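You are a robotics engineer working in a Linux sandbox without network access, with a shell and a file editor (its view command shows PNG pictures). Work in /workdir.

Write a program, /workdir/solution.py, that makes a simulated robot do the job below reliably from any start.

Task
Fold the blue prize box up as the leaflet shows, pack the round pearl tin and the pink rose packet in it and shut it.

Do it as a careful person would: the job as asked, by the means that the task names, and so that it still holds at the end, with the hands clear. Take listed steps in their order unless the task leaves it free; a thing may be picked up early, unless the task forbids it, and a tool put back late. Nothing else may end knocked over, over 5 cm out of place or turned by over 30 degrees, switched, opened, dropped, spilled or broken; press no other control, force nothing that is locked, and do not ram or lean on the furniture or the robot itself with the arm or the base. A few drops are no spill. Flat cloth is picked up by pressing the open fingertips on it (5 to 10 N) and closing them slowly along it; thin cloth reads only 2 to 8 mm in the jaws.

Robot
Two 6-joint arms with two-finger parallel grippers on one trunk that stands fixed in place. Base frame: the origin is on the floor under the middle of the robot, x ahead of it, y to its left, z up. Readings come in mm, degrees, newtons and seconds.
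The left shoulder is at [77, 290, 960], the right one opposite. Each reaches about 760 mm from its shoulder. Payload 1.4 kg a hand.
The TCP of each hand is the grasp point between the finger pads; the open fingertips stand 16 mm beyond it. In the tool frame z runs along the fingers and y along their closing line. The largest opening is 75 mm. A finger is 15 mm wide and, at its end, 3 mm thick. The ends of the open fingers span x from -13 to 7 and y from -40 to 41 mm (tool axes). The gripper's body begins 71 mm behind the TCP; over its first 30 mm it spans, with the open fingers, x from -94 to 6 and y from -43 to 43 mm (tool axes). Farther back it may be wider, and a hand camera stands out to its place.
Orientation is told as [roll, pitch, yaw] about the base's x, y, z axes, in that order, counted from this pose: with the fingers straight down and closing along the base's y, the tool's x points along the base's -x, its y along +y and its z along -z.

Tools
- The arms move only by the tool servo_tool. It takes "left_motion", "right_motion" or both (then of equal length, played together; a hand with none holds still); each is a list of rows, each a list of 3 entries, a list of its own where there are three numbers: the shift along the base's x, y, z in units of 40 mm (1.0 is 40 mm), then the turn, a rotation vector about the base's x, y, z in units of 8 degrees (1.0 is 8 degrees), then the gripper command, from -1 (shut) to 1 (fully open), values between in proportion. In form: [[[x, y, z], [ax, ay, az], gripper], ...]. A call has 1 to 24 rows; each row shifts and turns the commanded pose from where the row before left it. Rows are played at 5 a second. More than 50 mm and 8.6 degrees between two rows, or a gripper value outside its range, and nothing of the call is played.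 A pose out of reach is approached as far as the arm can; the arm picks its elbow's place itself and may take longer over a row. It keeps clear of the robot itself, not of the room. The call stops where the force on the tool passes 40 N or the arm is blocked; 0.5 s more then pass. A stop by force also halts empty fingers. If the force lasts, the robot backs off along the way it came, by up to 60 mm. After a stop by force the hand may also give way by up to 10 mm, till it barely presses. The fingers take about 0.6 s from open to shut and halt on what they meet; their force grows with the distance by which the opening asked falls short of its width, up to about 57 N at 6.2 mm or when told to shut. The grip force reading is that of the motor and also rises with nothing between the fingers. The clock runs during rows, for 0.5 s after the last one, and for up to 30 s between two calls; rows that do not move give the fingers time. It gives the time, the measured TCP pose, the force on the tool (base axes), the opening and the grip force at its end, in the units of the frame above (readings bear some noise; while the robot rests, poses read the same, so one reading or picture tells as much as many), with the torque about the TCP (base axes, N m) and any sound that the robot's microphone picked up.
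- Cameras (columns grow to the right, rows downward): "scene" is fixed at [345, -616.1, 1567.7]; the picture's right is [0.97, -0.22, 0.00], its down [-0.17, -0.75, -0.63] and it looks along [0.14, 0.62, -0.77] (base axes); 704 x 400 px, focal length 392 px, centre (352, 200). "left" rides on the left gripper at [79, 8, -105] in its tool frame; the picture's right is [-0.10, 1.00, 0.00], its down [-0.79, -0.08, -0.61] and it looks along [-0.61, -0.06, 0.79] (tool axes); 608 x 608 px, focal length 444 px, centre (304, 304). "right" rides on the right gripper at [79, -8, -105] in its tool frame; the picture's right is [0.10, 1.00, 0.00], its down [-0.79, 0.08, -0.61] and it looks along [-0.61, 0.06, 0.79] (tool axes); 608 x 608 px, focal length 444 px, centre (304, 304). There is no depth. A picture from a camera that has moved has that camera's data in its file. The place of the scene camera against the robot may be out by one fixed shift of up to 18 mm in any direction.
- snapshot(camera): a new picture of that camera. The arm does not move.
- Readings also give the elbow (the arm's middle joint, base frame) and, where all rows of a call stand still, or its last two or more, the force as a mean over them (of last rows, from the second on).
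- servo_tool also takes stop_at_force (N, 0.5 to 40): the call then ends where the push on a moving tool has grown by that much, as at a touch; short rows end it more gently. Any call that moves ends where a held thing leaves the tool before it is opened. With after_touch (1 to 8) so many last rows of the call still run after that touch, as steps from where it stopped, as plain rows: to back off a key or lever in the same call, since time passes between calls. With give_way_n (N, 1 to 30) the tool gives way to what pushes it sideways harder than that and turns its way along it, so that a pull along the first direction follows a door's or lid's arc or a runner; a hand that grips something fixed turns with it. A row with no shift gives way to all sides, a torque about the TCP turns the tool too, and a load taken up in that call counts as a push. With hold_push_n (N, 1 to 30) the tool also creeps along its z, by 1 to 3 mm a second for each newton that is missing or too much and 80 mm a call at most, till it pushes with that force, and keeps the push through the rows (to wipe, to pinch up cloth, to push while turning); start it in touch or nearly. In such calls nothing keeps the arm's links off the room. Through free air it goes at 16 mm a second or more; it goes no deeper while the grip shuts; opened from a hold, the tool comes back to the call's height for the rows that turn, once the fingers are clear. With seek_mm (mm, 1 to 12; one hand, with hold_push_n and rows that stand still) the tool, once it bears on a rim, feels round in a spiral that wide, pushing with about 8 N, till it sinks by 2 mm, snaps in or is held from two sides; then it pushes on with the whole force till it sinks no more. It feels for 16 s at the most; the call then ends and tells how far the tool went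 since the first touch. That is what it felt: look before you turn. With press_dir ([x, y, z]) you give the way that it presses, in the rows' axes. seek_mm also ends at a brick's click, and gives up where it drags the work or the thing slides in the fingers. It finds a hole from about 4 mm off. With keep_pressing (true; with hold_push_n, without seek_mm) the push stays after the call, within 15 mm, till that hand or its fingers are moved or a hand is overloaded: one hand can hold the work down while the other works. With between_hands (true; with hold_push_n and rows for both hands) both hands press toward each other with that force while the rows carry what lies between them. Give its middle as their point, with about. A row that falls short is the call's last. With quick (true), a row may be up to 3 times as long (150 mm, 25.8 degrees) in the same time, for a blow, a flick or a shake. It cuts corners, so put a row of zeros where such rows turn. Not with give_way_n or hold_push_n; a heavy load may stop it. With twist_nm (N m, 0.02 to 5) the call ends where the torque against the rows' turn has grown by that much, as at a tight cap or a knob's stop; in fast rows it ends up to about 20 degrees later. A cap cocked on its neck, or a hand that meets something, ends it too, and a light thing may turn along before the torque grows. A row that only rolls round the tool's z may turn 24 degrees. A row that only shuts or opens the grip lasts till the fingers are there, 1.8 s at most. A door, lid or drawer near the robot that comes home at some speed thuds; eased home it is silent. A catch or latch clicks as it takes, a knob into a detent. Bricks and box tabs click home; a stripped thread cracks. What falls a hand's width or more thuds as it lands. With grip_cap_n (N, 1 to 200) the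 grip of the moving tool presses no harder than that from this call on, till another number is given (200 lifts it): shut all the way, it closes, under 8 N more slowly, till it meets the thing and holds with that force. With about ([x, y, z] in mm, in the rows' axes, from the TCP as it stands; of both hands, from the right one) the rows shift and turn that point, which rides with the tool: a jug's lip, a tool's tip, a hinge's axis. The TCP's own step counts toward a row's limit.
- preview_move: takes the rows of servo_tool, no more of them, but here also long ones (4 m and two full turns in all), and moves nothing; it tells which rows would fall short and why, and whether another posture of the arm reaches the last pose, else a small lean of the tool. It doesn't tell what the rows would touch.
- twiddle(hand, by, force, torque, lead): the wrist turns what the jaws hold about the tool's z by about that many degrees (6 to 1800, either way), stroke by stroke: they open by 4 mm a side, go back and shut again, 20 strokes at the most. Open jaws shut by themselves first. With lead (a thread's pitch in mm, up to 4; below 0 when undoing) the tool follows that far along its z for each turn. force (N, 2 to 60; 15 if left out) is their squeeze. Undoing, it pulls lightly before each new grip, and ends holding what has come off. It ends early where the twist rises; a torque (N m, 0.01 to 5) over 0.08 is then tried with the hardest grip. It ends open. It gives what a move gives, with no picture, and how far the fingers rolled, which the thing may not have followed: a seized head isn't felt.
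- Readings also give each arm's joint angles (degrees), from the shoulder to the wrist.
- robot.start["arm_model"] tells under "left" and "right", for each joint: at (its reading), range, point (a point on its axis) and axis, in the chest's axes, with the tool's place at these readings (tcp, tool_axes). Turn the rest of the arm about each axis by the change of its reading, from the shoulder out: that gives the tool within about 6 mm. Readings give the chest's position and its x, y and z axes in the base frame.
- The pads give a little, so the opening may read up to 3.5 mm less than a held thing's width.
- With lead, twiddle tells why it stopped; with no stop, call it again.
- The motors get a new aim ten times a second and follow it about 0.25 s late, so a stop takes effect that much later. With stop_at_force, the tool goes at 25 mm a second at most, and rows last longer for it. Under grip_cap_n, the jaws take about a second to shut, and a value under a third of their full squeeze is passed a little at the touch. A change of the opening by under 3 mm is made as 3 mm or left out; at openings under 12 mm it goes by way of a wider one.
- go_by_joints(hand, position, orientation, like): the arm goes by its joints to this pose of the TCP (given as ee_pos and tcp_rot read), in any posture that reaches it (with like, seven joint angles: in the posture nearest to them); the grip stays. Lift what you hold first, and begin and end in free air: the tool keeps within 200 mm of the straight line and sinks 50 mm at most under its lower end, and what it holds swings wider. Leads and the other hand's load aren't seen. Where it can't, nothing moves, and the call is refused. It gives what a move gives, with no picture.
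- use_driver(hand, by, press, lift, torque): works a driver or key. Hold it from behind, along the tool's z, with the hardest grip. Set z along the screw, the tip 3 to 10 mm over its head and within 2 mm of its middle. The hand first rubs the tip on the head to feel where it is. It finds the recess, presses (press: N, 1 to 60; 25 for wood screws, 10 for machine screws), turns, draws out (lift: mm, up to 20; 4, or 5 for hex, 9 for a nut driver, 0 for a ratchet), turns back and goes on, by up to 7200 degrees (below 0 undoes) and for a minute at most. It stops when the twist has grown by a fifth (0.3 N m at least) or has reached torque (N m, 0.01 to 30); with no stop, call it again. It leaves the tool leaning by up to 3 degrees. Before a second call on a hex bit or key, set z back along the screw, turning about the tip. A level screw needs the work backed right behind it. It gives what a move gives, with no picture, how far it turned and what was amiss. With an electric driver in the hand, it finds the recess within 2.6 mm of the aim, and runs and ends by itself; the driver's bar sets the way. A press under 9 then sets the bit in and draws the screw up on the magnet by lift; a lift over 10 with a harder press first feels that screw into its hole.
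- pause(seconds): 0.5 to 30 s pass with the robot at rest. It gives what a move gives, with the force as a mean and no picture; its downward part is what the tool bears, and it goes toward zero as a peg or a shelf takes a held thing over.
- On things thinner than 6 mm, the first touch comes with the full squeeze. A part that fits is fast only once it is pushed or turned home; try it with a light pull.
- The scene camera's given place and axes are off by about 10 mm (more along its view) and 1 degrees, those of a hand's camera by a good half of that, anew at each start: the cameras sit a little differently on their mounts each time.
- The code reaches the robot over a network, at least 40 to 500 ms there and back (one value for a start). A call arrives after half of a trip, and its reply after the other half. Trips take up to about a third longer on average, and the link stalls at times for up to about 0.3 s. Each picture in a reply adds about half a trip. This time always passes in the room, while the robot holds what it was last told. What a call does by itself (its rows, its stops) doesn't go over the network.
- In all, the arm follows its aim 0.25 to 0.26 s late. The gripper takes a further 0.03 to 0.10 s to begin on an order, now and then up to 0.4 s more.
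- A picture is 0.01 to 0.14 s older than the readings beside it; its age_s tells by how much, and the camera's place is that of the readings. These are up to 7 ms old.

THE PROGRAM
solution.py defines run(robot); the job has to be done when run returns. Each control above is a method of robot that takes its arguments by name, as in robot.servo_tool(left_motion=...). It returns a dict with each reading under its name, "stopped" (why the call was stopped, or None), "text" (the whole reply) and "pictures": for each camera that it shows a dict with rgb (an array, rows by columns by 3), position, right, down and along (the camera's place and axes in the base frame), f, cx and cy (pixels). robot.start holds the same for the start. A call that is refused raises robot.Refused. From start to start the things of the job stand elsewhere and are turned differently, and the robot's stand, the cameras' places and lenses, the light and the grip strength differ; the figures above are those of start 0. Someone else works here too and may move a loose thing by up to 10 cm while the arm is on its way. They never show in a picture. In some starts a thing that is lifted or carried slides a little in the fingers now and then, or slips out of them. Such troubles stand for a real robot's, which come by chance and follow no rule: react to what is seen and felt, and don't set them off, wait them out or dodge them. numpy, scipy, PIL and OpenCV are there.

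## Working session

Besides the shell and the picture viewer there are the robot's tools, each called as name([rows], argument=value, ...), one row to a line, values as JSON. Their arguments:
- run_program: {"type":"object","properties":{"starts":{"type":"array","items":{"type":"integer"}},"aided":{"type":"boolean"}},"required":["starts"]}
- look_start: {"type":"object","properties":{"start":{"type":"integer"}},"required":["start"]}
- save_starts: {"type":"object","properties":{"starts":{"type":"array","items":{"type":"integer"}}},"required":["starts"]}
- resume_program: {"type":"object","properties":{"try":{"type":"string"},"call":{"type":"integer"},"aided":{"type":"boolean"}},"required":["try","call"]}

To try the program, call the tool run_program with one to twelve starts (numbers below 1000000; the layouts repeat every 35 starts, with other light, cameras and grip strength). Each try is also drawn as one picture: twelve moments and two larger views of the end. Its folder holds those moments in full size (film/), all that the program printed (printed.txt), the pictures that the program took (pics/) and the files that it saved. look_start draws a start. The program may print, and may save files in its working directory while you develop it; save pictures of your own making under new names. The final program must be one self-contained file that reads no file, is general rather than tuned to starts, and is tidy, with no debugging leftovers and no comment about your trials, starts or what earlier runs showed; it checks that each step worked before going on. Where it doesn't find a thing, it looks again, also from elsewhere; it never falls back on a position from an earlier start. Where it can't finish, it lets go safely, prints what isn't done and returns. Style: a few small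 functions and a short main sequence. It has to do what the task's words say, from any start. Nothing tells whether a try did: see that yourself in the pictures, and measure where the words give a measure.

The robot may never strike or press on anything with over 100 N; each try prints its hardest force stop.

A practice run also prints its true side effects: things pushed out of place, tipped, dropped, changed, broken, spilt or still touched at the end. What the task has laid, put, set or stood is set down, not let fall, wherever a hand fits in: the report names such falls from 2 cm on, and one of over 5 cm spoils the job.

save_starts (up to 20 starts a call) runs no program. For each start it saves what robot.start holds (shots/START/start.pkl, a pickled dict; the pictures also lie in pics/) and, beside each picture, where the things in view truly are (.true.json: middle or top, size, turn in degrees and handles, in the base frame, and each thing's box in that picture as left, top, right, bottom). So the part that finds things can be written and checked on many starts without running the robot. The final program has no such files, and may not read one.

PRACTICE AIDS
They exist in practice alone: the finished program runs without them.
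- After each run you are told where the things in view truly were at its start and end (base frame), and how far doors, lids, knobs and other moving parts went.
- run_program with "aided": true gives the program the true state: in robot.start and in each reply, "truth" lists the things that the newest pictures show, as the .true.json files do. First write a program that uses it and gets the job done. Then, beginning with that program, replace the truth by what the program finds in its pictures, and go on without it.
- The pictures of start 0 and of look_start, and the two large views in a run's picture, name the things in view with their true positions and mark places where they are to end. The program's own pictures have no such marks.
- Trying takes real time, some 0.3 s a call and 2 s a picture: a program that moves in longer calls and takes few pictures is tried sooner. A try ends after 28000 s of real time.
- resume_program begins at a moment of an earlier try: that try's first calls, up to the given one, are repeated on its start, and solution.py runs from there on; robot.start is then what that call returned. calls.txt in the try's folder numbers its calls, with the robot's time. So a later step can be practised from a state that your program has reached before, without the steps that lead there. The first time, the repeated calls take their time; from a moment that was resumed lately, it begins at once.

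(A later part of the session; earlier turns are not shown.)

```bash
cd /workdir && bash dev/B 090 | sed 's/RESYNC [a-z]* \[[^]]*\],//g; s/blue 0.00 hidden 0.00,//'
```

```text
## 090_start11: survey 0.99,aside-tin,mv,mv,E334,FS,FS,NS,FFE,FBE,mv,NFE,NBE,roll,CLICK,mv,FW,FW,NW,mv,back,flap,back,pack-tin,pack-packet,pack-packet,lid,DONE, 422  front=90 rim=81 inner=98 back=87 lid=92 flap=87 FS=89 FFE=90 FBE=90 FW=100 NS=89 NFE=90 NBE=90 NW=94 x=436 y=77 real 1619 s 
## 090_start12: survey 0.99,survey 0.99,mv,mv,E330,FS,FS,NS,FFE,FBE,mv,NFE,NBE,roll,CLICK,mv,FW,FW,NW,mv,back,flap,back,pack-tin,pack-packet,lid,DONE, 394  front=90 rim=79 inner=100 back=88 lid=94 flap=86 FS=89 FFE=90 FBE=90 FW=101 NS=89 NFE=90 NBE=89 NW=93 x=441 y=78 yaw=-2 real 1655 s 
## 090_start13: survey 0.99,aside-packet,mv,mv,E290,FS,FS,NS,FFE,FBE,NFE,NBE,mv,roll,press,CLICK,mv,FW,FW,NW,back,flap,back,pack-tin,pack-packet,lid,DONE, 401  front=90 rim=79 inner=100 back=88 lid=94 flap=86 FS=90 FFE=90 FBE=90 FW=101 NS=90 NFE=90 NBE=89 NW=96 x=385 y=86 yaw=2 real 1693 s 
## 090_start14: survey 0.98,mv,mv,E286,FS,FS,NS,FFE,FBE,NFE,NBE,mv,roll,CLICK,mv,FW,FW,NW,back,flap,back,pack-tin,pack-packet,lid,DONE, 375  front=90 rim=80 inner=99 back=88 lid=94 flap=85 FS=90 FFE=90 FBE=89 FW=100 NS=90 NFE=90 NBE=90 NW=95 x=386 y=86 real 1642 s 
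## 090_start16: survey 0.99,mv,mv,E282,FS,FS,NS,FFE,FBE,NFE,NBE,roll,CLICK,mv,FW,FW,NW,back,flap,back,pack-tin,pack-tin,pack-packet,pack-packet,pack-packet,pack-packet,STOP40,pack-packet,STOP40,FAILED pack-packet did not come off, 460  front=89 rim=82 inner=97 back=43 lid=12 flap=71 FS=89 FFE=90 FBE=86 FW=101 NS=90 NFE=90 NBE=89 NW=92 x=393 y=89 yaw=3 real 1628 s 
## 090_start17: survey 0.99,mv,mv,E282,FS,FS,NS,FFE,FBE,NFE,NBE,roll,roll,mv,CLICK,blue 0.00 hidden 0.00,mv,FW,FW,NW,NW,back,flap,back,pack-tin,pack-packet,pack-packet,lid,DONE, 434  front=90 rim=81 inner=98 back=88 lid=94 flap=86 FS=89 FFE=90 FBE=90 FW=98 NS=89 NFE=90 NBE=89 NW=93 x=397 y=82 yaw=-4 real 1580 s 
## 090_start18: survey 0.99,mv,mv,E326,FS,FS,NS,FFE,FBE,mv,NFE,NBE,roll,CLICK,mv,FW,FW,NW,mv,back,flap,back,pack-tin,pack-packet,lid,DONE, 391  front=90 rim=80 inner=99 back=88 lid=94 flap=86 FS=89 FFE=90 FBE=90 FW=101 NS=90 NFE=90 NBE=89 NW=94 x=440 y=80 real 1536 s 
## 090_start19: survey 0.86,aside-tin,mv,mv,mv,E338,FS,FS,NS,FFE,FBE,mv,NFE,NBE,roll,CLICK,mv,FW,FW,NW,mv,back,flap,back,pack-tin,pack-packet,pack-packet,lid,DONE, 429  front=90 rim=78 inner=101 back=87 lid=92 flap=88 FS=89 FFE=90 FBE=89 FW=96 NS=90 NFE=90 NBE=89 NW=89 x=442 y=77 yaw=-3 real 1573 s 
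## 090_start20: survey 0.99,survey 0.99,aside-tin,mv,mv,E178,FS,FS,NS,FS,NS,FFE,FBE,NFE,NBE,roll,blue 0.15 hidden 0.00,roll,mv,roll,mv,blue 0.00 hidden 0.00,roll,mv,CLICK,blue 0.00 hidden 0.00,mv,FW,NW,FW,NW,NW,back,flap,back,pack-tin,pack-tin,pack-packet,lid,DONE, 562  front=90 rim=80 inner=99 back=88 lid=93 flap=86 FS=89 FFE=90 FBE=90 FW=97 NS=90 NFE=90 NBE=89 NW=96 x=394 y=90 yaw=2 real 1953 s 
## 090_start21: survey 0.99,E230,FS,FS,FS,FS,FS,FAILED FS did not come off, 90  x=384 y=17 yaw=-2 real 332 s 
## 090_start23: survey 0.99,mv,E182,FS,FS,NS,FS,NS,FFE,FBE,NFE,NBE,mv,roll,CLICK,mv,FW,NW,FW,NW,back,flap,back,pack-tin,pack-packet,pack-packet,lid,DONE, 418  front=90 rim=79 inner=100 back=88 lid=93 flap=87 FS=89 FFE=90 FBE=90 FW=100 NS=89 NFE=90 NBE=89 NW=95 x=396 y=87 real 1587 s 
## 090_start24: survey 0.99,survey 0.99,mv,E238,FS,FS,NS,FS,NS,FFE,FBE,NFE,NBE,mv,roll,CLICK,mv,FW,NW,FW,NW,back,flap,back,pack-tin,pack-packet,lid,lid,DONE, 427  front=90 rim=82 inner=97 back=88 lid=95 flap=85 FS=90 FFE=90 FBE=90 FW=100 NS=90 NFE=90 NBE=89 NW=97 x=398 y=83 real 1613 s 
```

```bash
cd /workdir && sed -n '/packing the rose/,$p' runs/090_start16/log.txt | grep -v '^ *?' | cut -c1-130 | head -48; for n in 1 2; do bash dev/S 090_start21 'far side' $n; done
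```

```text
== 330 packing the rose packet t=628
 plan 1s r lean(-6,-3) yaw -64 o75
gift 334 packet 0.86 (493,-514,-63) e(-21,-17,-2)
   ! 335 ['the right forearm leant on something, up to 13 N']
335 . grip r(113,-603,27)
   ! 336 ['the right forearm leant on something, up to 7 N']
gift 337 packet 0.00 (302,12,111) e(-212,509,-8)
look 342 0.86 (389,81,1) e(-4,-8,-2.0)
gift 342 packet 0.40 (651,-463,-60) e(137,34,1)
gift 345 packet 0.62 (491,-510,-63) e(-23,-13,-2)
gift 348 packet 0.65 (491,-510,-63) e(-23,-13,-2)
gift 351 packet 0.66 (491,-510,-63) e(-23,-13,-2)
gift 354 packet 0.66 (491,-510,-63) e(-23,-13,-2)
== 354 packing the rose packet t=666
 plan 2s r lean(-6,-3) yaw -64 o75
gift 358 packet 0.85 (493,-515,-64) e(-21,-18,-3)
   ! 359 ['the right forearm leant on something, up to 16 N', 'stopped in row 7 (right hand): the arm was blocked; the commanded p
360 . grip r(92,-592,42) o 74.6
gift 362 packet 0.00 (302,12,111) e(-212,509,-8)
   ! 363 ['right hand OOR: row 4 (row 4: joint 4 at its end (1 is at the shoulder); short by 11.0 mm and 0.0 degrees)']
look 368 0.85 (389,80,1) e(-4,-9,-2.0)
gift 368 packet 0.42 (651,-451,-60) e(137,46,1)
gift 371 packet 0.60 (491,-511,-63) e(-23,-14,-2)
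gift 374 packet 0.65 (492,-510,-63) e(-22,-13,-2)
gift 377 packet 0.66 (492,-510,-63) e(-22,-13,-2)
gift 380 packet 0.66 (492,-510,-63) e(-22,-13,-2)
== 380 packing the rose packet t=704
 plan 1s r lean(-6,-3) yaw -64 o75
gift 384 packet 0.83 (493,-515,-63) e(-21,-18,-2)
   ! 385 ['the right forearm leant on something, up to 22 N']
385 . grip r(110,-602,30)
   ! 386 ['the right forearm leant on something, up to 7 N']
gift 387 packet 0.00 (302,12,111) e(-212,509,-8)
   ! 389 ['right hand OOR: row 3 (row 3: joint 4 at its end (1 is at the shoulder); short by 5.0 mm and 3.0 degrees)']
look 395 0.85 (389,81,1) e(-4,-8,-2.0)
gift 395 packet 0.42 (653,-453,-63) e(139,44,-2)
gift 398 packet 0.60 (492,-511,-63) e(-22,-14,-2)
gift 401 packet 0.64 (492,-511,-63) e(-22,-14,-2)
gift 404 packet 0.65 (493,-511,-63) e(-21,-14,-2)
gift 407 packet 0.65 (492,-511,-63) e(-22,-14,-2)
== 407 packing the rose packet t=745
 plan 1s r lean(-6,-3) yaw -64 o75
gift 411 packet 0.83 (493,-514,-64) e(-21,-17,-2)
   ! 412 ['the right forearm leant on something, up to 22 N']
412 . grip r(113,-603,29)
   ! 413 ['the right forearm leant on something, up to 7 N']
gift 414 packet 0.00 (302,12,111) e(-212,509,-8)
   ! 416 ['stopped in row 2 (right hand): the force on the tool passed its limit at 40 N (the readings are from after the stop); t
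== 19 folding the far side t=28
 plan 10s r lean(-5,-20) yaw 92 o75 l lean(-0,30) yaw -56 o0
3 m(7,6,1) r(-109,-36,4) l(103,11,6) x=384 y=18 yaw=-2
12 m(-18,-4,-2) r(-78,-26,67) l(103,12,6)
14 m(1,1,1) r(-122,-31,70) l(103,12,6)
look 34 0.94 (382,21,-2) e(-2,3,0.0)
== 34 folding the far side t=51
 plan 12s r lean(-5,-20) yaw 92 o75 l lean(-0,30) yaw -56 o0
3 m(7,5,2) r(-109,-35,3) l(102,13,5)
12 m(-20,-4,-4) r(-76,-26,70) l(102,14,5)
14 m(0,2,1) r(-121,-32,70) l(102,14,5)
look 48 0.94 (381,21,-2) e(-3,3,0.0)
```

```bash
cd /workdir && ls runs/090_start16/film; python - <<'EOF'
import cv2,glob,numpy as np
f=cv2.imread('/workdir/runs/090_start16/film.png'); s=cv2.imread(glob.glob('/workdir/shots/16/pics/*scene.png')[0])
a=f[615:980,:640]; s=cv2.resize(s,(640,365)); cv2.imwrite('/workdir/pics/a.png',np.hstack([a,s]))
EOF
grep -h 'leant' runs/090*/log.txt runs/077*/log.txt | wc -l; grep -l 'leant' runs/090*/log.txt runs/077*/log.txt; grep table runs/090*/log.txt | cut -d/ -f2- | sed 's/.log.txt:table//' | tr '\n' ' '
```

```text
00_0s.png
01_37s.png
02_63s.png
03_104s.png
04_134s.png
05_194s.png
06_246s.png
07_350s.png
08_434s.png
09_604s.png
10_713s.png
11_827s.png
9
runs/090_start16/log.txt
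090_start11 334 [-608  312] 720 090_start12 330 [-396  528] 720 090_start13 290 [-428  496] 664 090_start14 286 [-584  340] 676 090_start16 282 [-592  340] 620 090_start17 282 [-528  400] 644 090_start18 326 [-524  396] 684 090_start19 338 [-576  356] 740 090_start20 178 [-408  520] 552 090_start21 230 [-476  452] 524 090_start23 182 [-532  392] 568 090_start24 238 [-444  480] 628 
```

```bash
cd /workdir; ls; wc -l src/*.py; ls runs 2>/dev/null | tail -5; ls dev
```

```text
dev
frozen
log.txt
old1
pics
runs
shots
solution.py
src
start0
  123 src/a_base.py
  126 src/b_box.py
  170 src/c_vision.py
  179 src/d_model.py
  170 src/e_rig.py
  234 src/f_plan.py
  186 src/g_fold.py
  149 src/h_look.py
  164 src/i_jobs.py
  120 src/j_pack.py
  170 src/k_main.py
 1791 total
090_start19
090_start20
090_start21
090_start23
090_start24
B
F
G
L
R
S
__pycache__
a.txt
b.txt
body.py
build.py
col.py
core.py
dry.py
ed.py
err.py
err2.py
fit0.py
fit1.py
fit33.pkl
freeze.sh
geo.py
kp.py
lab.py
lib.py
log.txt
mont.py
ov.py
points.txt
poses.pkl
sh.py
steps.py
stub.py
t1.py
t2.py
t3.py
t4.py
t5.py
t6.py
t7.py
t8.py
t9.py
v1.py
v2.py
v3.py
v4.py
v5.py
v6.py
v7.py
v8.py
vis.py
x1.py
x2.py
x_pry.py
x_roll.py
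x_sync.py
```

View /workdir/pics/a.png

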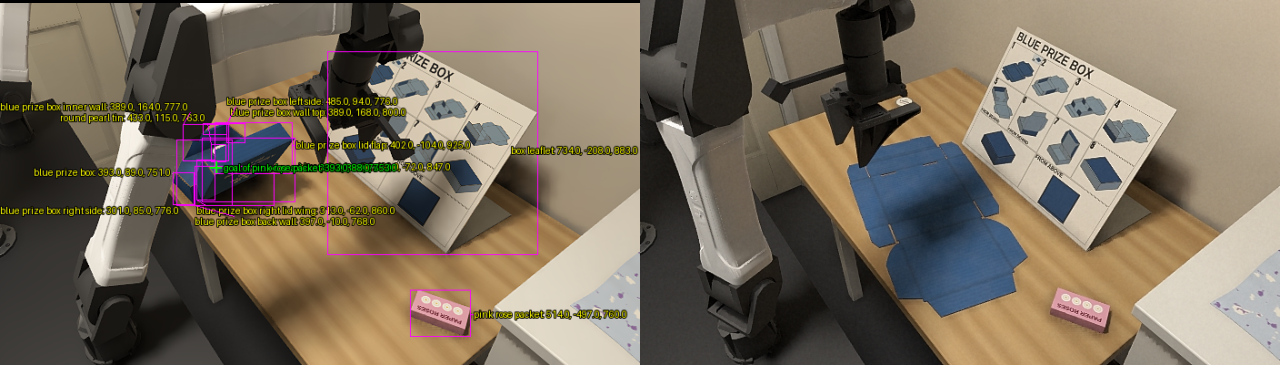

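```bash
cd /workdir; cat src/a_base.py src/b_box.py src/e_rig.py
```

```text
"""Fold the blue prize box, pack the pearl tin and the rose packet in it and shut it.

Lengths are in mm and angles in degrees. In the box's frame the origin is under the middle of its floor,
x points away from the robot, y towards the front wall and z up.
"""
import re
from contextlib import suppress
from copy import deepcopy
from functools import partial
from itertools import product

import cv2
import numpy as np
from scipy.spatial import cKDTree
from scipy.spatial.distance import cdist
from scipy.spatial.transform import Rotation

HANDS = {"left": 1, "right": -1}
OTHER = {"left": "right", "right": "left"}
X, Y, Z = np.eye(3)
TABLE = 750.0       # height of its top


class Failed(Exception):
    """A step of the job could not be done."""


# ---------------------------------------------------------------- geometry

def vec(*values):
    return np.array(values, float)


def unit(v):
    return v / np.maximum(np.linalg.norm(v, axis=-1, keepdims=True), 1e-9)


def grid(*ranges):
    return np.stack(np.meshgrid(*ranges, indexing="ij"), axis=-1).reshape(-1, len(ranges)).astype(float)


def turn(rotation_vector):
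    return cv2.Rodrigues(np.radians(rotation_vector))[0]


def turn_vector(matrix):
    return Rotation.from_matrix(matrix).as_rotvec(degrees=True)


def tool_axes(roll, pitch, yaw):
    return Rotation.from_euler("xyz", [roll, pitch, yaw], degrees=True).as_matrix() @ np.diag([-1.0, 1, -1])


# ---------------------------------------------------------------- arms

TIP = vec(1.5, 0, 16)           # middle of the shut fingers' end, in the tool frame
UPPER_ARM, FOREARM, WRIST, TOOL = vec(0, 0, 264), vec(-60, 0, 245), vec(0, 0, 74), vec(44, 0, 166.5)
JOINT_MIN, JOINT_MAX = vec(-148, -88, 32, -88, 2, -118), vec(173, 118, 175, 88, 178, 118)

STIFFNESS = np.radians(vec(80, 80, 80, 10, 10, 10))     # N m a degree
STICKING = vec(0.2, 0.4, 0.45, 0.3, 0.3, 0.3)           # how far each joint trails its command
FLEX = 0.07                                             # give that the joints' readings miss, as a share


def arm_root(hand):
    return vec(60, 300 * HANDS[hand], 960)


def joint_angles(hand, position, axes):
    """The joint angles for a TCP pose, and how much farther the arm could stretch."""
    side = HANDS[hand]
    wrist = position - axes @ TOOL - arm_root(hand)
    out = unit(wrist * (1, 1, 0))
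    across = np.cross(Z, out)
    link = unit(axes[:, 2] - (axes[:, 2] @ across) * across)
    end = wrist - WRIST[2] * link - 20 * out
    upper, fore, span = UPPER_ARM[2], np.linalg.norm(FOREARM), np.linalg.norm(end)
    bend = np.arccos(np.clip((span ** 2 - upper ** 2 - fore ** 2) / (2 * upper * fore), -1, 1))
    shoulder = np.arctan2(end @ out, end[2]) - np.arctan2(fore * np.sin(bend), upper + fore * np.cos(bend))
    elbow = bend + np.arctan2(-FOREARM[0], FOREARM[2])
    pitch = np.arctan2(link @ out, link[2]) % (2 * np.pi) - shoulder - elbow
    neutral = np.cross(across, link)
    roll = np.arctan2(np.cross(axes[:, 0], neutral) @ axes[:, 2], neutral @ axes[:, 0])
    angles = (-side * np.arctan2(out[1], out[0]), shoulder, elbow, pitch,
              np.pi / 2 + side * np.arcsin(axes[:, 2] @ across), side * roll)
    return np.degrees(angles), upper + fore - span


def joint_lines(hand, angles):
    """Direction of, and a point on, each joint's axis, and the TCP's pose."""
    side = HANDS[hand]
    links = (0 * X, 20 * X, UPPER_ARM, FOREARM, WRIST, 0 * X)
    hinges = (-side * Z, Y, Y, Y, -side * X, -side * Z)
    point, frame, directions, points = arm_root(hand), np.eye(3), [], []
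    for link, hinge, angle in zip(links, hinges, angles - vec(0, 0, 0, 0, 90, 0)):
        point = point + frame @ link
        directions.append(frame @ hinge)
        points.append(point)
        frame = frame @ turn(hinge * angle)
    return np.array(directions), np.array(points), (point + frame @ TOOL, frame)


def give_per_newton(hand, angles):
    """How far each joint's command must lead it for the fingertips to push along x, y or z."""
    directions, points, (position, axes) = joint_lines(hand, angles)
    return np.cross(directions, position + axes @ TIP - points) / 1000 / STIFFNESS[:, None] * (1 + FLEX)


# Spread of an arm's faults: joint offsets, sag under weight (3 joints), play in the wrist (2), shift of its root.
ARM_SPREAD = np.r_[1, 1, 1, 2, 1.3, 2, [0.15] * 3, [0.3] * 2, [1.0] * 3]


def fault_effects(hand, position, axes):
    """Shift and turn of the TCP (6 rows) for a unit of each of the arm's faults."""
    directions, points, _ = joint_lines(hand, joint_angles(hand, position, axes)[0])
    masses = ((1, 1.4, (points[1] + points[2]) / 2), (2, 1.0, (points[2] + points[3]) / 2),
              (3, 0.45, 0.3 * points[3] + 0.7 * points[4]), (4, 1.1, points[4] + axes @ vec(5, 0, 65)))
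    load = np.array([sum(9.81e-3 * mass * np.cross(Z, centre - points[j]) @ directions[j]
                         for last, mass, centre in masses if last >= j) for j in range(6)])
    joints = np.c_[np.radians(np.cross(directions, position - points)), directions].T
    return np.c_[joints, joints[:, 1:4] * load[1:4], joints[:, 3:5] * np.tanh(load[3:5] / 0.1), np.eye(6)[:, :3]]


# ---------------------------------------------------------------- the box

CARD = 2.6                      # thickness
HALF_X, HALF_Y, WALL = 91.5, 81.5, 48.0


def both_halves(*points):
    return list(points) + [(-x, y) for x, y in reversed(points)]


def cutting_pattern():
    """For each panel: its parent, the way it points from its crease, the crease's distance and its outline."""
    panels = {
        "floor": (None, X, 0, both_halves((91.5, -81.5), (91.5, 81.5))),
        "front": ("floor", Y, 81.5, both_halves((91.5, 81.5), (91.5, 130.3))),
        "rim": ("front", Y, 129.5, both_halves((89, 129.5), (88.6, 136.5))),
        "inner": ("rim", Y, 136.5, both_halves((88.6, 136.5), (85.8, 182.4), (68.3, 182.4), (65.6, 185.4),
                                               (35.2, 185.4), (32.7, 182.4))),
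        "back": ("floor", -Y, 81.6, both_halves((91.5, -130.4), (91.5, -81.5))),
        "lid": ("back", -Y, 129.7, both_halves((87.8, -283.2), (87.8, -129.7))),
        "flap": ("lid", -Y, 282.7, both_halves((70.4, -322.7), (82.2, -282.7)))}
    halves = {
        "side": ("floor", X, 91.5, [(91.5, -79), (139.4, -79), (139.4, 79), (91.5, 79)]),
        "front ear": ("side", Y, 78.1, [(94.8, 78), (137.5, 78), (137.5, 118.1), (127.5, 138.1), (94.8, 138.1)]),
        "back ear": ("side", -Y, 78.1, [(94.8, -78), (94.8, -133.7), (127.5, -133.7), (137.5, -113.8), (137.5, -78)]),
        "wing": ("lid", X, 87.0, [(87, -276.4), (126.9, -260.6), (126.9, -179.9), (115.9, -158.7), (102.8, -142.4),
                                  (87, -134.7)])}
    for where, flip in (("far ", 1), ("near ", -1)):
        for name, (parent, way, crease, outline) in halves.items():
            panels[where + name] = (where + parent if parent == "side" else parent, way * (flip, 1, 1), crease,
                                    [(flip * x, y) for x, y in outline][::flip])
    return panels


PANELS = cutting_pattern()
NAMES = list(PANELS)
SLOTS = [[(x, 72.6), (x, 77.3), (x + 36.7, 77.3), (x + 36.7, 72.6)] for x in (32.0, -68.7)]


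def carried_by():
    """Which creases (columns) move which panels (rows)."""
    table = np.eye(len(NAMES))
    for k, name in enumerate(NAMES[1:], 1):
        table[k] += table[NAMES.index(PANELS[name][0])]
    return table[:, 1:]


def pattern_map():
    """The flat card as a picture of panel numbers, a pixel a millimetre; -1 beside it."""
    picture = np.full((2 * PATTERN_REACH, 2 * PATTERN_REACH), -1, np.int32)
    for k, outline in [(k, PANELS[name][3]) for k, name in enumerate(NAMES)] + [(-1, slot) for slot in SLOTS]:
        cv2.fillPoly(picture, [np.round(np.add(outline, PATTERN_REACH)).astype(np.int32)], k)
    return picture


def panel_at(spots):
    cells = np.clip(np.round(spots[..., :2]) + PATTERN_REACH, 0, 2 * PATTERN_REACH - 1).astype(int)
    return PATTERN[cells[..., 1], cells[..., 0]]


def edge_samples():
    """Points on the upper and lower edges of all panels: panel, place and the step to the next one."""
    rows = []
    for k, outline in [(k, PANELS[name][3]) for k, name in enumerate(NAMES)] + [(0, slot) for slot in SLOTS]:
        for a, b in zip(np.array(outline), np.roll(outline, -1, axis=0)):
            count = int(np.ceil(np.linalg.norm(b - a) / 2))
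            rows += [(k, *(a + (b - a) * (i + 0.5) / count), z, *(b - a) / count, 0)
                     for i in range(count) for z in (0.1, CARD - 0.1)]
    rows = np.array(rows)
    return rows[:, 0].astype(int), rows[:, 1:4], rows[:, 4:]


def face_samples():
    """Points spread over the faces and edges of all panels: panel and place."""
    spots = grid(np.arange(-144, 145, 12), np.arange(-318, 186, 12), [CARD])
    panels = panel_at(spots)
    return np.r_[panels[panels >= 0], EDGE_PANEL[::13]], np.r_[spots[panels >= 0], EDGE_POINT[::13]]


CARRIED_BY = carried_by()
PATTERN_REACH = 330
PATTERN = pattern_map()
EDGE_PANEL, EDGE_POINT, EDGE_STEP = edge_samples()
EDGE_IS_CUT = panel_at(EDGE_POINT + 1.5 * unit(np.cross(EDGE_STEP, Z))) < 0
FACE_PANEL, FACE_POINT = face_samples()


def fold(angles):
    """For these crease angles: each panel's turn and shift, and each crease's direction and place."""
    turns, shifts, directions, points = [np.eye(3)], [np.zeros(3)], [], []
    for name, angle in zip(NAMES[1:], angles):
        parent, way, crease, _ = PANELS[name]
        k, axis, point = NAMES.index(parent), np.cross(way, Z), way * crease + Z * CARD / 2
        directions.append(turns[k] @ axis)
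        points.append(turns[k] @ point + shifts[k])
        turns.append(turns[k] @ turn(axis * angle))
        shifts.append(points[-1] - turns[-1] @ point)
    return [np.array(part) for part in (turns, shifts, directions, points)]


def card_points(angles, flat="floor"):
    """Points all over the folded card, while the panel named flat lies on the table."""
    turns, shifts = fold(angles)[:2]
    base = NAMES.index(flat)
    return (np.einsum("nij,nj->ni", turns[FACE_PANEL], FACE_POINT) + shifts[FACE_PANEL] - shifts[base]) @ turns[base]


def raised_card(angles, flat="floor", without=()):
    """Points on the parts of the card that stand off the table."""
    points = card_points(angles, flat)
    return points[(points[:, 2] > 12) & ~np.isin(FACE_PANEL, [NAMES.index(name) for name in without])]


def with_angles(angles, changes):
    return np.array([changes.get(name, angle) for name, angle in zip(NAMES[1:], angles)])


def on_panel(angles, name, spot, flat="floor"):
    """Where a spot on a panel's outside is, which way the panel points and which way it folds,
    while the panel named flat lies on the table."""
    turns, shifts = fold(angles)[:2]
    k, base = NAMES.index(name), NAMES.index(flat)
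    place = turns[k] @ vec(*spot, 0) + shifts[k] - shifts[base]
    return np.array([place, turns[k] @ PANELS[name][1], turns[k][:, 2]]) @ turns[base]


# ---------------------------------------------------------------- moving

class Aim:
    """Where a hand's fingertips are to be, how wide apart, what force they are to exert, and in how many rows.
    Along way, the force is adjusted until they get there. Along feel, they find out where the card truly is."""

    def __init__(self, tip, axes, opening=0.0, push=(0, 0, 0), rows=1, way=None, feel=None):
        self.tip, self.axes, self.opening, self.push = np.array(tip, float), axes, opening, np.array(push, float)
        self.rows, self.way, self.feel = rows, way, feel

    def towards(self, other, share):
        return Aim(self.tip + share * (other.tip - self.tip),
                   turn(share * turn_vector(other.axes @ self.axes.T)) @ self.axes,
                   self.opening + share * (other.opening - self.opening), self.push + share * (other.push - self.push))

    def placed(self, origin, frame):
        return Aim(origin + frame @ self.tip, frame @ self.axes, self.opening, frame @ self.push, self.rows)

    def but(self, shift=0, **changes):
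        return Aim(**{**vars(self), "tip": self.tip + shift, "rows": 1, "way": None, "feel": None, **changes})


def row_moves(poses):
    return np.array([((b[0] - a[0]) / 40, turn_vector(b[1] @ a[1].T) / 8) for a, b in zip(poses, poses[1:])])


def row(shift, spin, opening):
    return [shift.tolist(), spin.tolist(), float(opening / 37.5 - 1)]


def swap_sides(text):
    return re.sub("left|right", lambda word: OTHER[word[0]], text)


class Mirrored:
    """The robot as seen in a mirror, so that a box whose lid lies to the left is folded like any other."""
    FLIP = vec(1, -1, 1)

    def __init__(self, robot):
        self.robot, self.start, self.Refused = robot, self.flipped("", robot.start), robot.Refused

    def flipped(self, name, value):
        if isinstance(value, dict):
            return {swap_sides(key): value["rgb"].shape[1] - part if key == "cx" else self.flipped(key, part)
                    for key, part in value.items()} | ({"right": -self.FLIP * value["right"]} if "rgb" in value else {})
        if name.endswith(("_ee_pos", "position", "down", "along")):
            return (self.FLIP * value).tolist()
        if name.endswith(("_tcp_rot", "orientation")):
            return (-self.FLIP * value).tolist()
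        if name.endswith("_motion"):
            return [[(self.FLIP * shift).tolist(), (-self.FLIP * spin).tolist(), grip] for shift, spin, grip in value]
        return value[:, ::-1] if name == "rgb" else swap_sides(value) if isinstance(value, str) else value

    def __getattr__(self, tool):
        return lambda **arguments: self.flipped("", getattr(self.robot, tool)(**self.flipped("", arguments)))


class Rig:
    """The robot, moved by the true places of its fingertips."""

    def __init__(self, robot):
        self.robot, self.reading, self.world = robot, robot.start, World()
        self.command, self.aim, self.lead, self.wood, self.obstacles = {}, {}, {}, {}, np.zeros((1, 3))
        self.table, self.place, self.gifts, self.heard = None, None, {}, ""
        for hand in HANDS:
            self.settle(hand, 75)

    def settle(self, hand, opening):
        """Takes the place where a hand has come to rest as its aim."""
        position, axes = self.world.true_pose(hand, *self.read(hand))
        self.command[hand], self.lead[hand] = self.read(hand), np.zeros(6)
        self.aim[hand] = Aim(position + axes @ TIP, axes, opening)

    def stay(self, hand):
        """Sends a hand to where it is, so that its commanded pose is known again."""
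        self.settle(hand, self.aim[hand].opening)
        with suppress(self.robot.Refused):
            self.robot.go_by_joints(hand=hand, position=self.reading[hand + "_ee_pos"],
                                    orientation=self.reading[hand + "_tcp_rot"])

    def read(self, hand):
        return np.array(self.reading[hand + "_ee_pos"]), tool_axes(*self.reading[hand + "_tcp_rot"])

    def in_box(self, aim):
        origin, frame = self.world.box()
        return aim.placed(-frame.T @ origin, frame.T)

    def state(self, hand):
        """Where a hand truly is in the box's frame, with its force as the give of its joints tells it."""
        angles = joint_angles(hand, *self.read(hand))[0]
        give = joint_angles(hand, *self.command[hand])[0] - angles - self.lead[hand]
        position, axes = self.world.true_pose(hand, *joint_lines(hand, angles - FLEX * give)[2])
        push = np.linalg.lstsq(give_per_newton(hand, angles) / STICKING[:, None], (1 + FLEX) * give / STICKING,
                               rcond=None)[0]
        return self.in_box(Aim(position + axes @ TIP, axes, self.reading[hand + "_opening"], push))

    def angles_for(self, hand, aim):
        return joint_angles(hand, *self.world.read_pose(hand, aim.tip - aim.axes @ TIP, aim.axes))[0]

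    def steps(self, paths, pace, rest):
        """Each hand's path cut into one aim a row, in the base frame."""
        steps = {hand: [self.aim[hand]] for hand in paths}
        for stage in zip(*paths.values()):
            legs = [(steps[hand][-1], aim.placed(*self.world.box())) for hand, aim in zip(paths, stage)]
            count = int(max(max(np.linalg.norm(b.tip - a.tip) / pace, np.linalg.norm(b.push - a.push) / 4, b.rows - 1,
                                np.linalg.norm(turn_vector(b.axes @ a.axes.T)) / 6) for a, b in legs)) + 1
            for hand, (a, b) in zip(paths, legs):
                steps[hand] += [a.towards(b, (k + 1) / count) for k in range(count)]
        return {hand: aims + aims[-1:] * rest for hand, aims in steps.items()}

    def commands(self, hand, aims):
        """The poses to command so that the soft, sticking joints bring the hand to these aims."""
        angles, poses = [self.angles_for(hand, aim) for aim in aims], [self.command[hand]]
        for aim, before, now in zip(aims[1:], angles, angles[1:]):
            self.lead[hand] = np.clip(self.lead[hand] + 2 * (now - before), -STICKING, STICKING)
            poses.append(joint_lines(hand, now + self.lead[hand] + give_per_newton(hand, now) @ aim.push)[2])
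        return poses

    def move(self, paths, pace=30, rest=0, **options):
        """Takes each given hand through its list of aims, pace mm a row; tells whether they went all the way."""
        steps, rows = self.steps(paths, pace, rest), {hand: [] for hand in paths}
        poses = {hand: self.commands(hand, aims) for hand, aims in steps.items()}
        moves = {hand: row_moves(way) for hand, way in poses.items()}
        parts = np.max([np.linalg.norm(way, axis=2) / (1.2, 1.05) for way in moves.values()], axis=(0, 2)) // 1 + 1
        for hand in paths:
            for (shift, spin), aim, count in zip(moves[hand], steps[hand][1:], parts.astype(int)):
                rows[hand] += [row(shift / count, spin / count, aim.opening)] * count
        for hand in paths:
            self.aim[hand] = steps[hand][-1]
        return all(self.play({hand: rows[hand][first:first + 24] for hand in rows}, **options)
                   for first in range(0, len(rows[hand]), 24))

    def play(self, rows, **options):
        """One call of the servo tool, keeping track of the commanded poses; tells whether all rows were played."""
        self.reading = self.robot.servo_tool(**{hand + "_motion": rows[hand] for hand in rows}, **options)
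        self.heard += "".join(re.findall("heard:(.*)", self.reading["text"]))
        cut_short = self.reading["stopped"] or "out of reach" in self.reading["text"]
        for hand in rows:
            for shift, spin, _ in rows[hand]:
                position, axes = self.command[hand]
                self.command[hand] = position + 40 * vec(*shift), turn(8 * vec(*spin)) @ axes
            if cut_short:
                self.stay(hand)
        return not cut_short

    def objection(self, paths, margin):
        """Why the robot would not take the hands through these aims, if they came nearer it and each other by a margin."""
        motions = {}
        for hand, path in paths.items():
            aims = [path[k].placed(*self.world.box()) for k in np.unique(np.linspace(0, len(path) - 1, 24, dtype=int))]
            poses = [self.command[hand]]
            for aim in aims:
                angles = self.angles_for(hand, aim.but(-margin * vec(0.7, HANDS[hand], 0) * aim.push.any()))
                poses.append(joint_lines(hand, angles + give_per_newton(hand, angles) @ aim.push)[2])
            motions[hand + "_motion"] = [row(*move, aim.opening) for move, aim in zip(row_moves(poses), aims)]
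        lines = self.robot.preview_move(**motions)["text"].splitlines()
        return " ".join(line for line in lines if "fall short" in line)

    def go(self, hand, *aims, **options):
        return self.move({hand: aims}, **options)

    def shot(self, hand, calibrate=False):
        picture, opening = self.robot.snapshot(camera=hand)["pictures"][hand], self.reading[hand + "_opening"]
        if hand not in self.world.mounts:
            self.world.mounts[hand], self.wood[hand] = camera_mount(self.robot.start, hand), wood_tint(picture)
        if calibrate:
            self.world.see_fingers(hand, picture, 75)
        return Shot(hand, picture, self.wood[hand], gripper_mask(picture, self.world.tool_view(hand, picture), opening))
```

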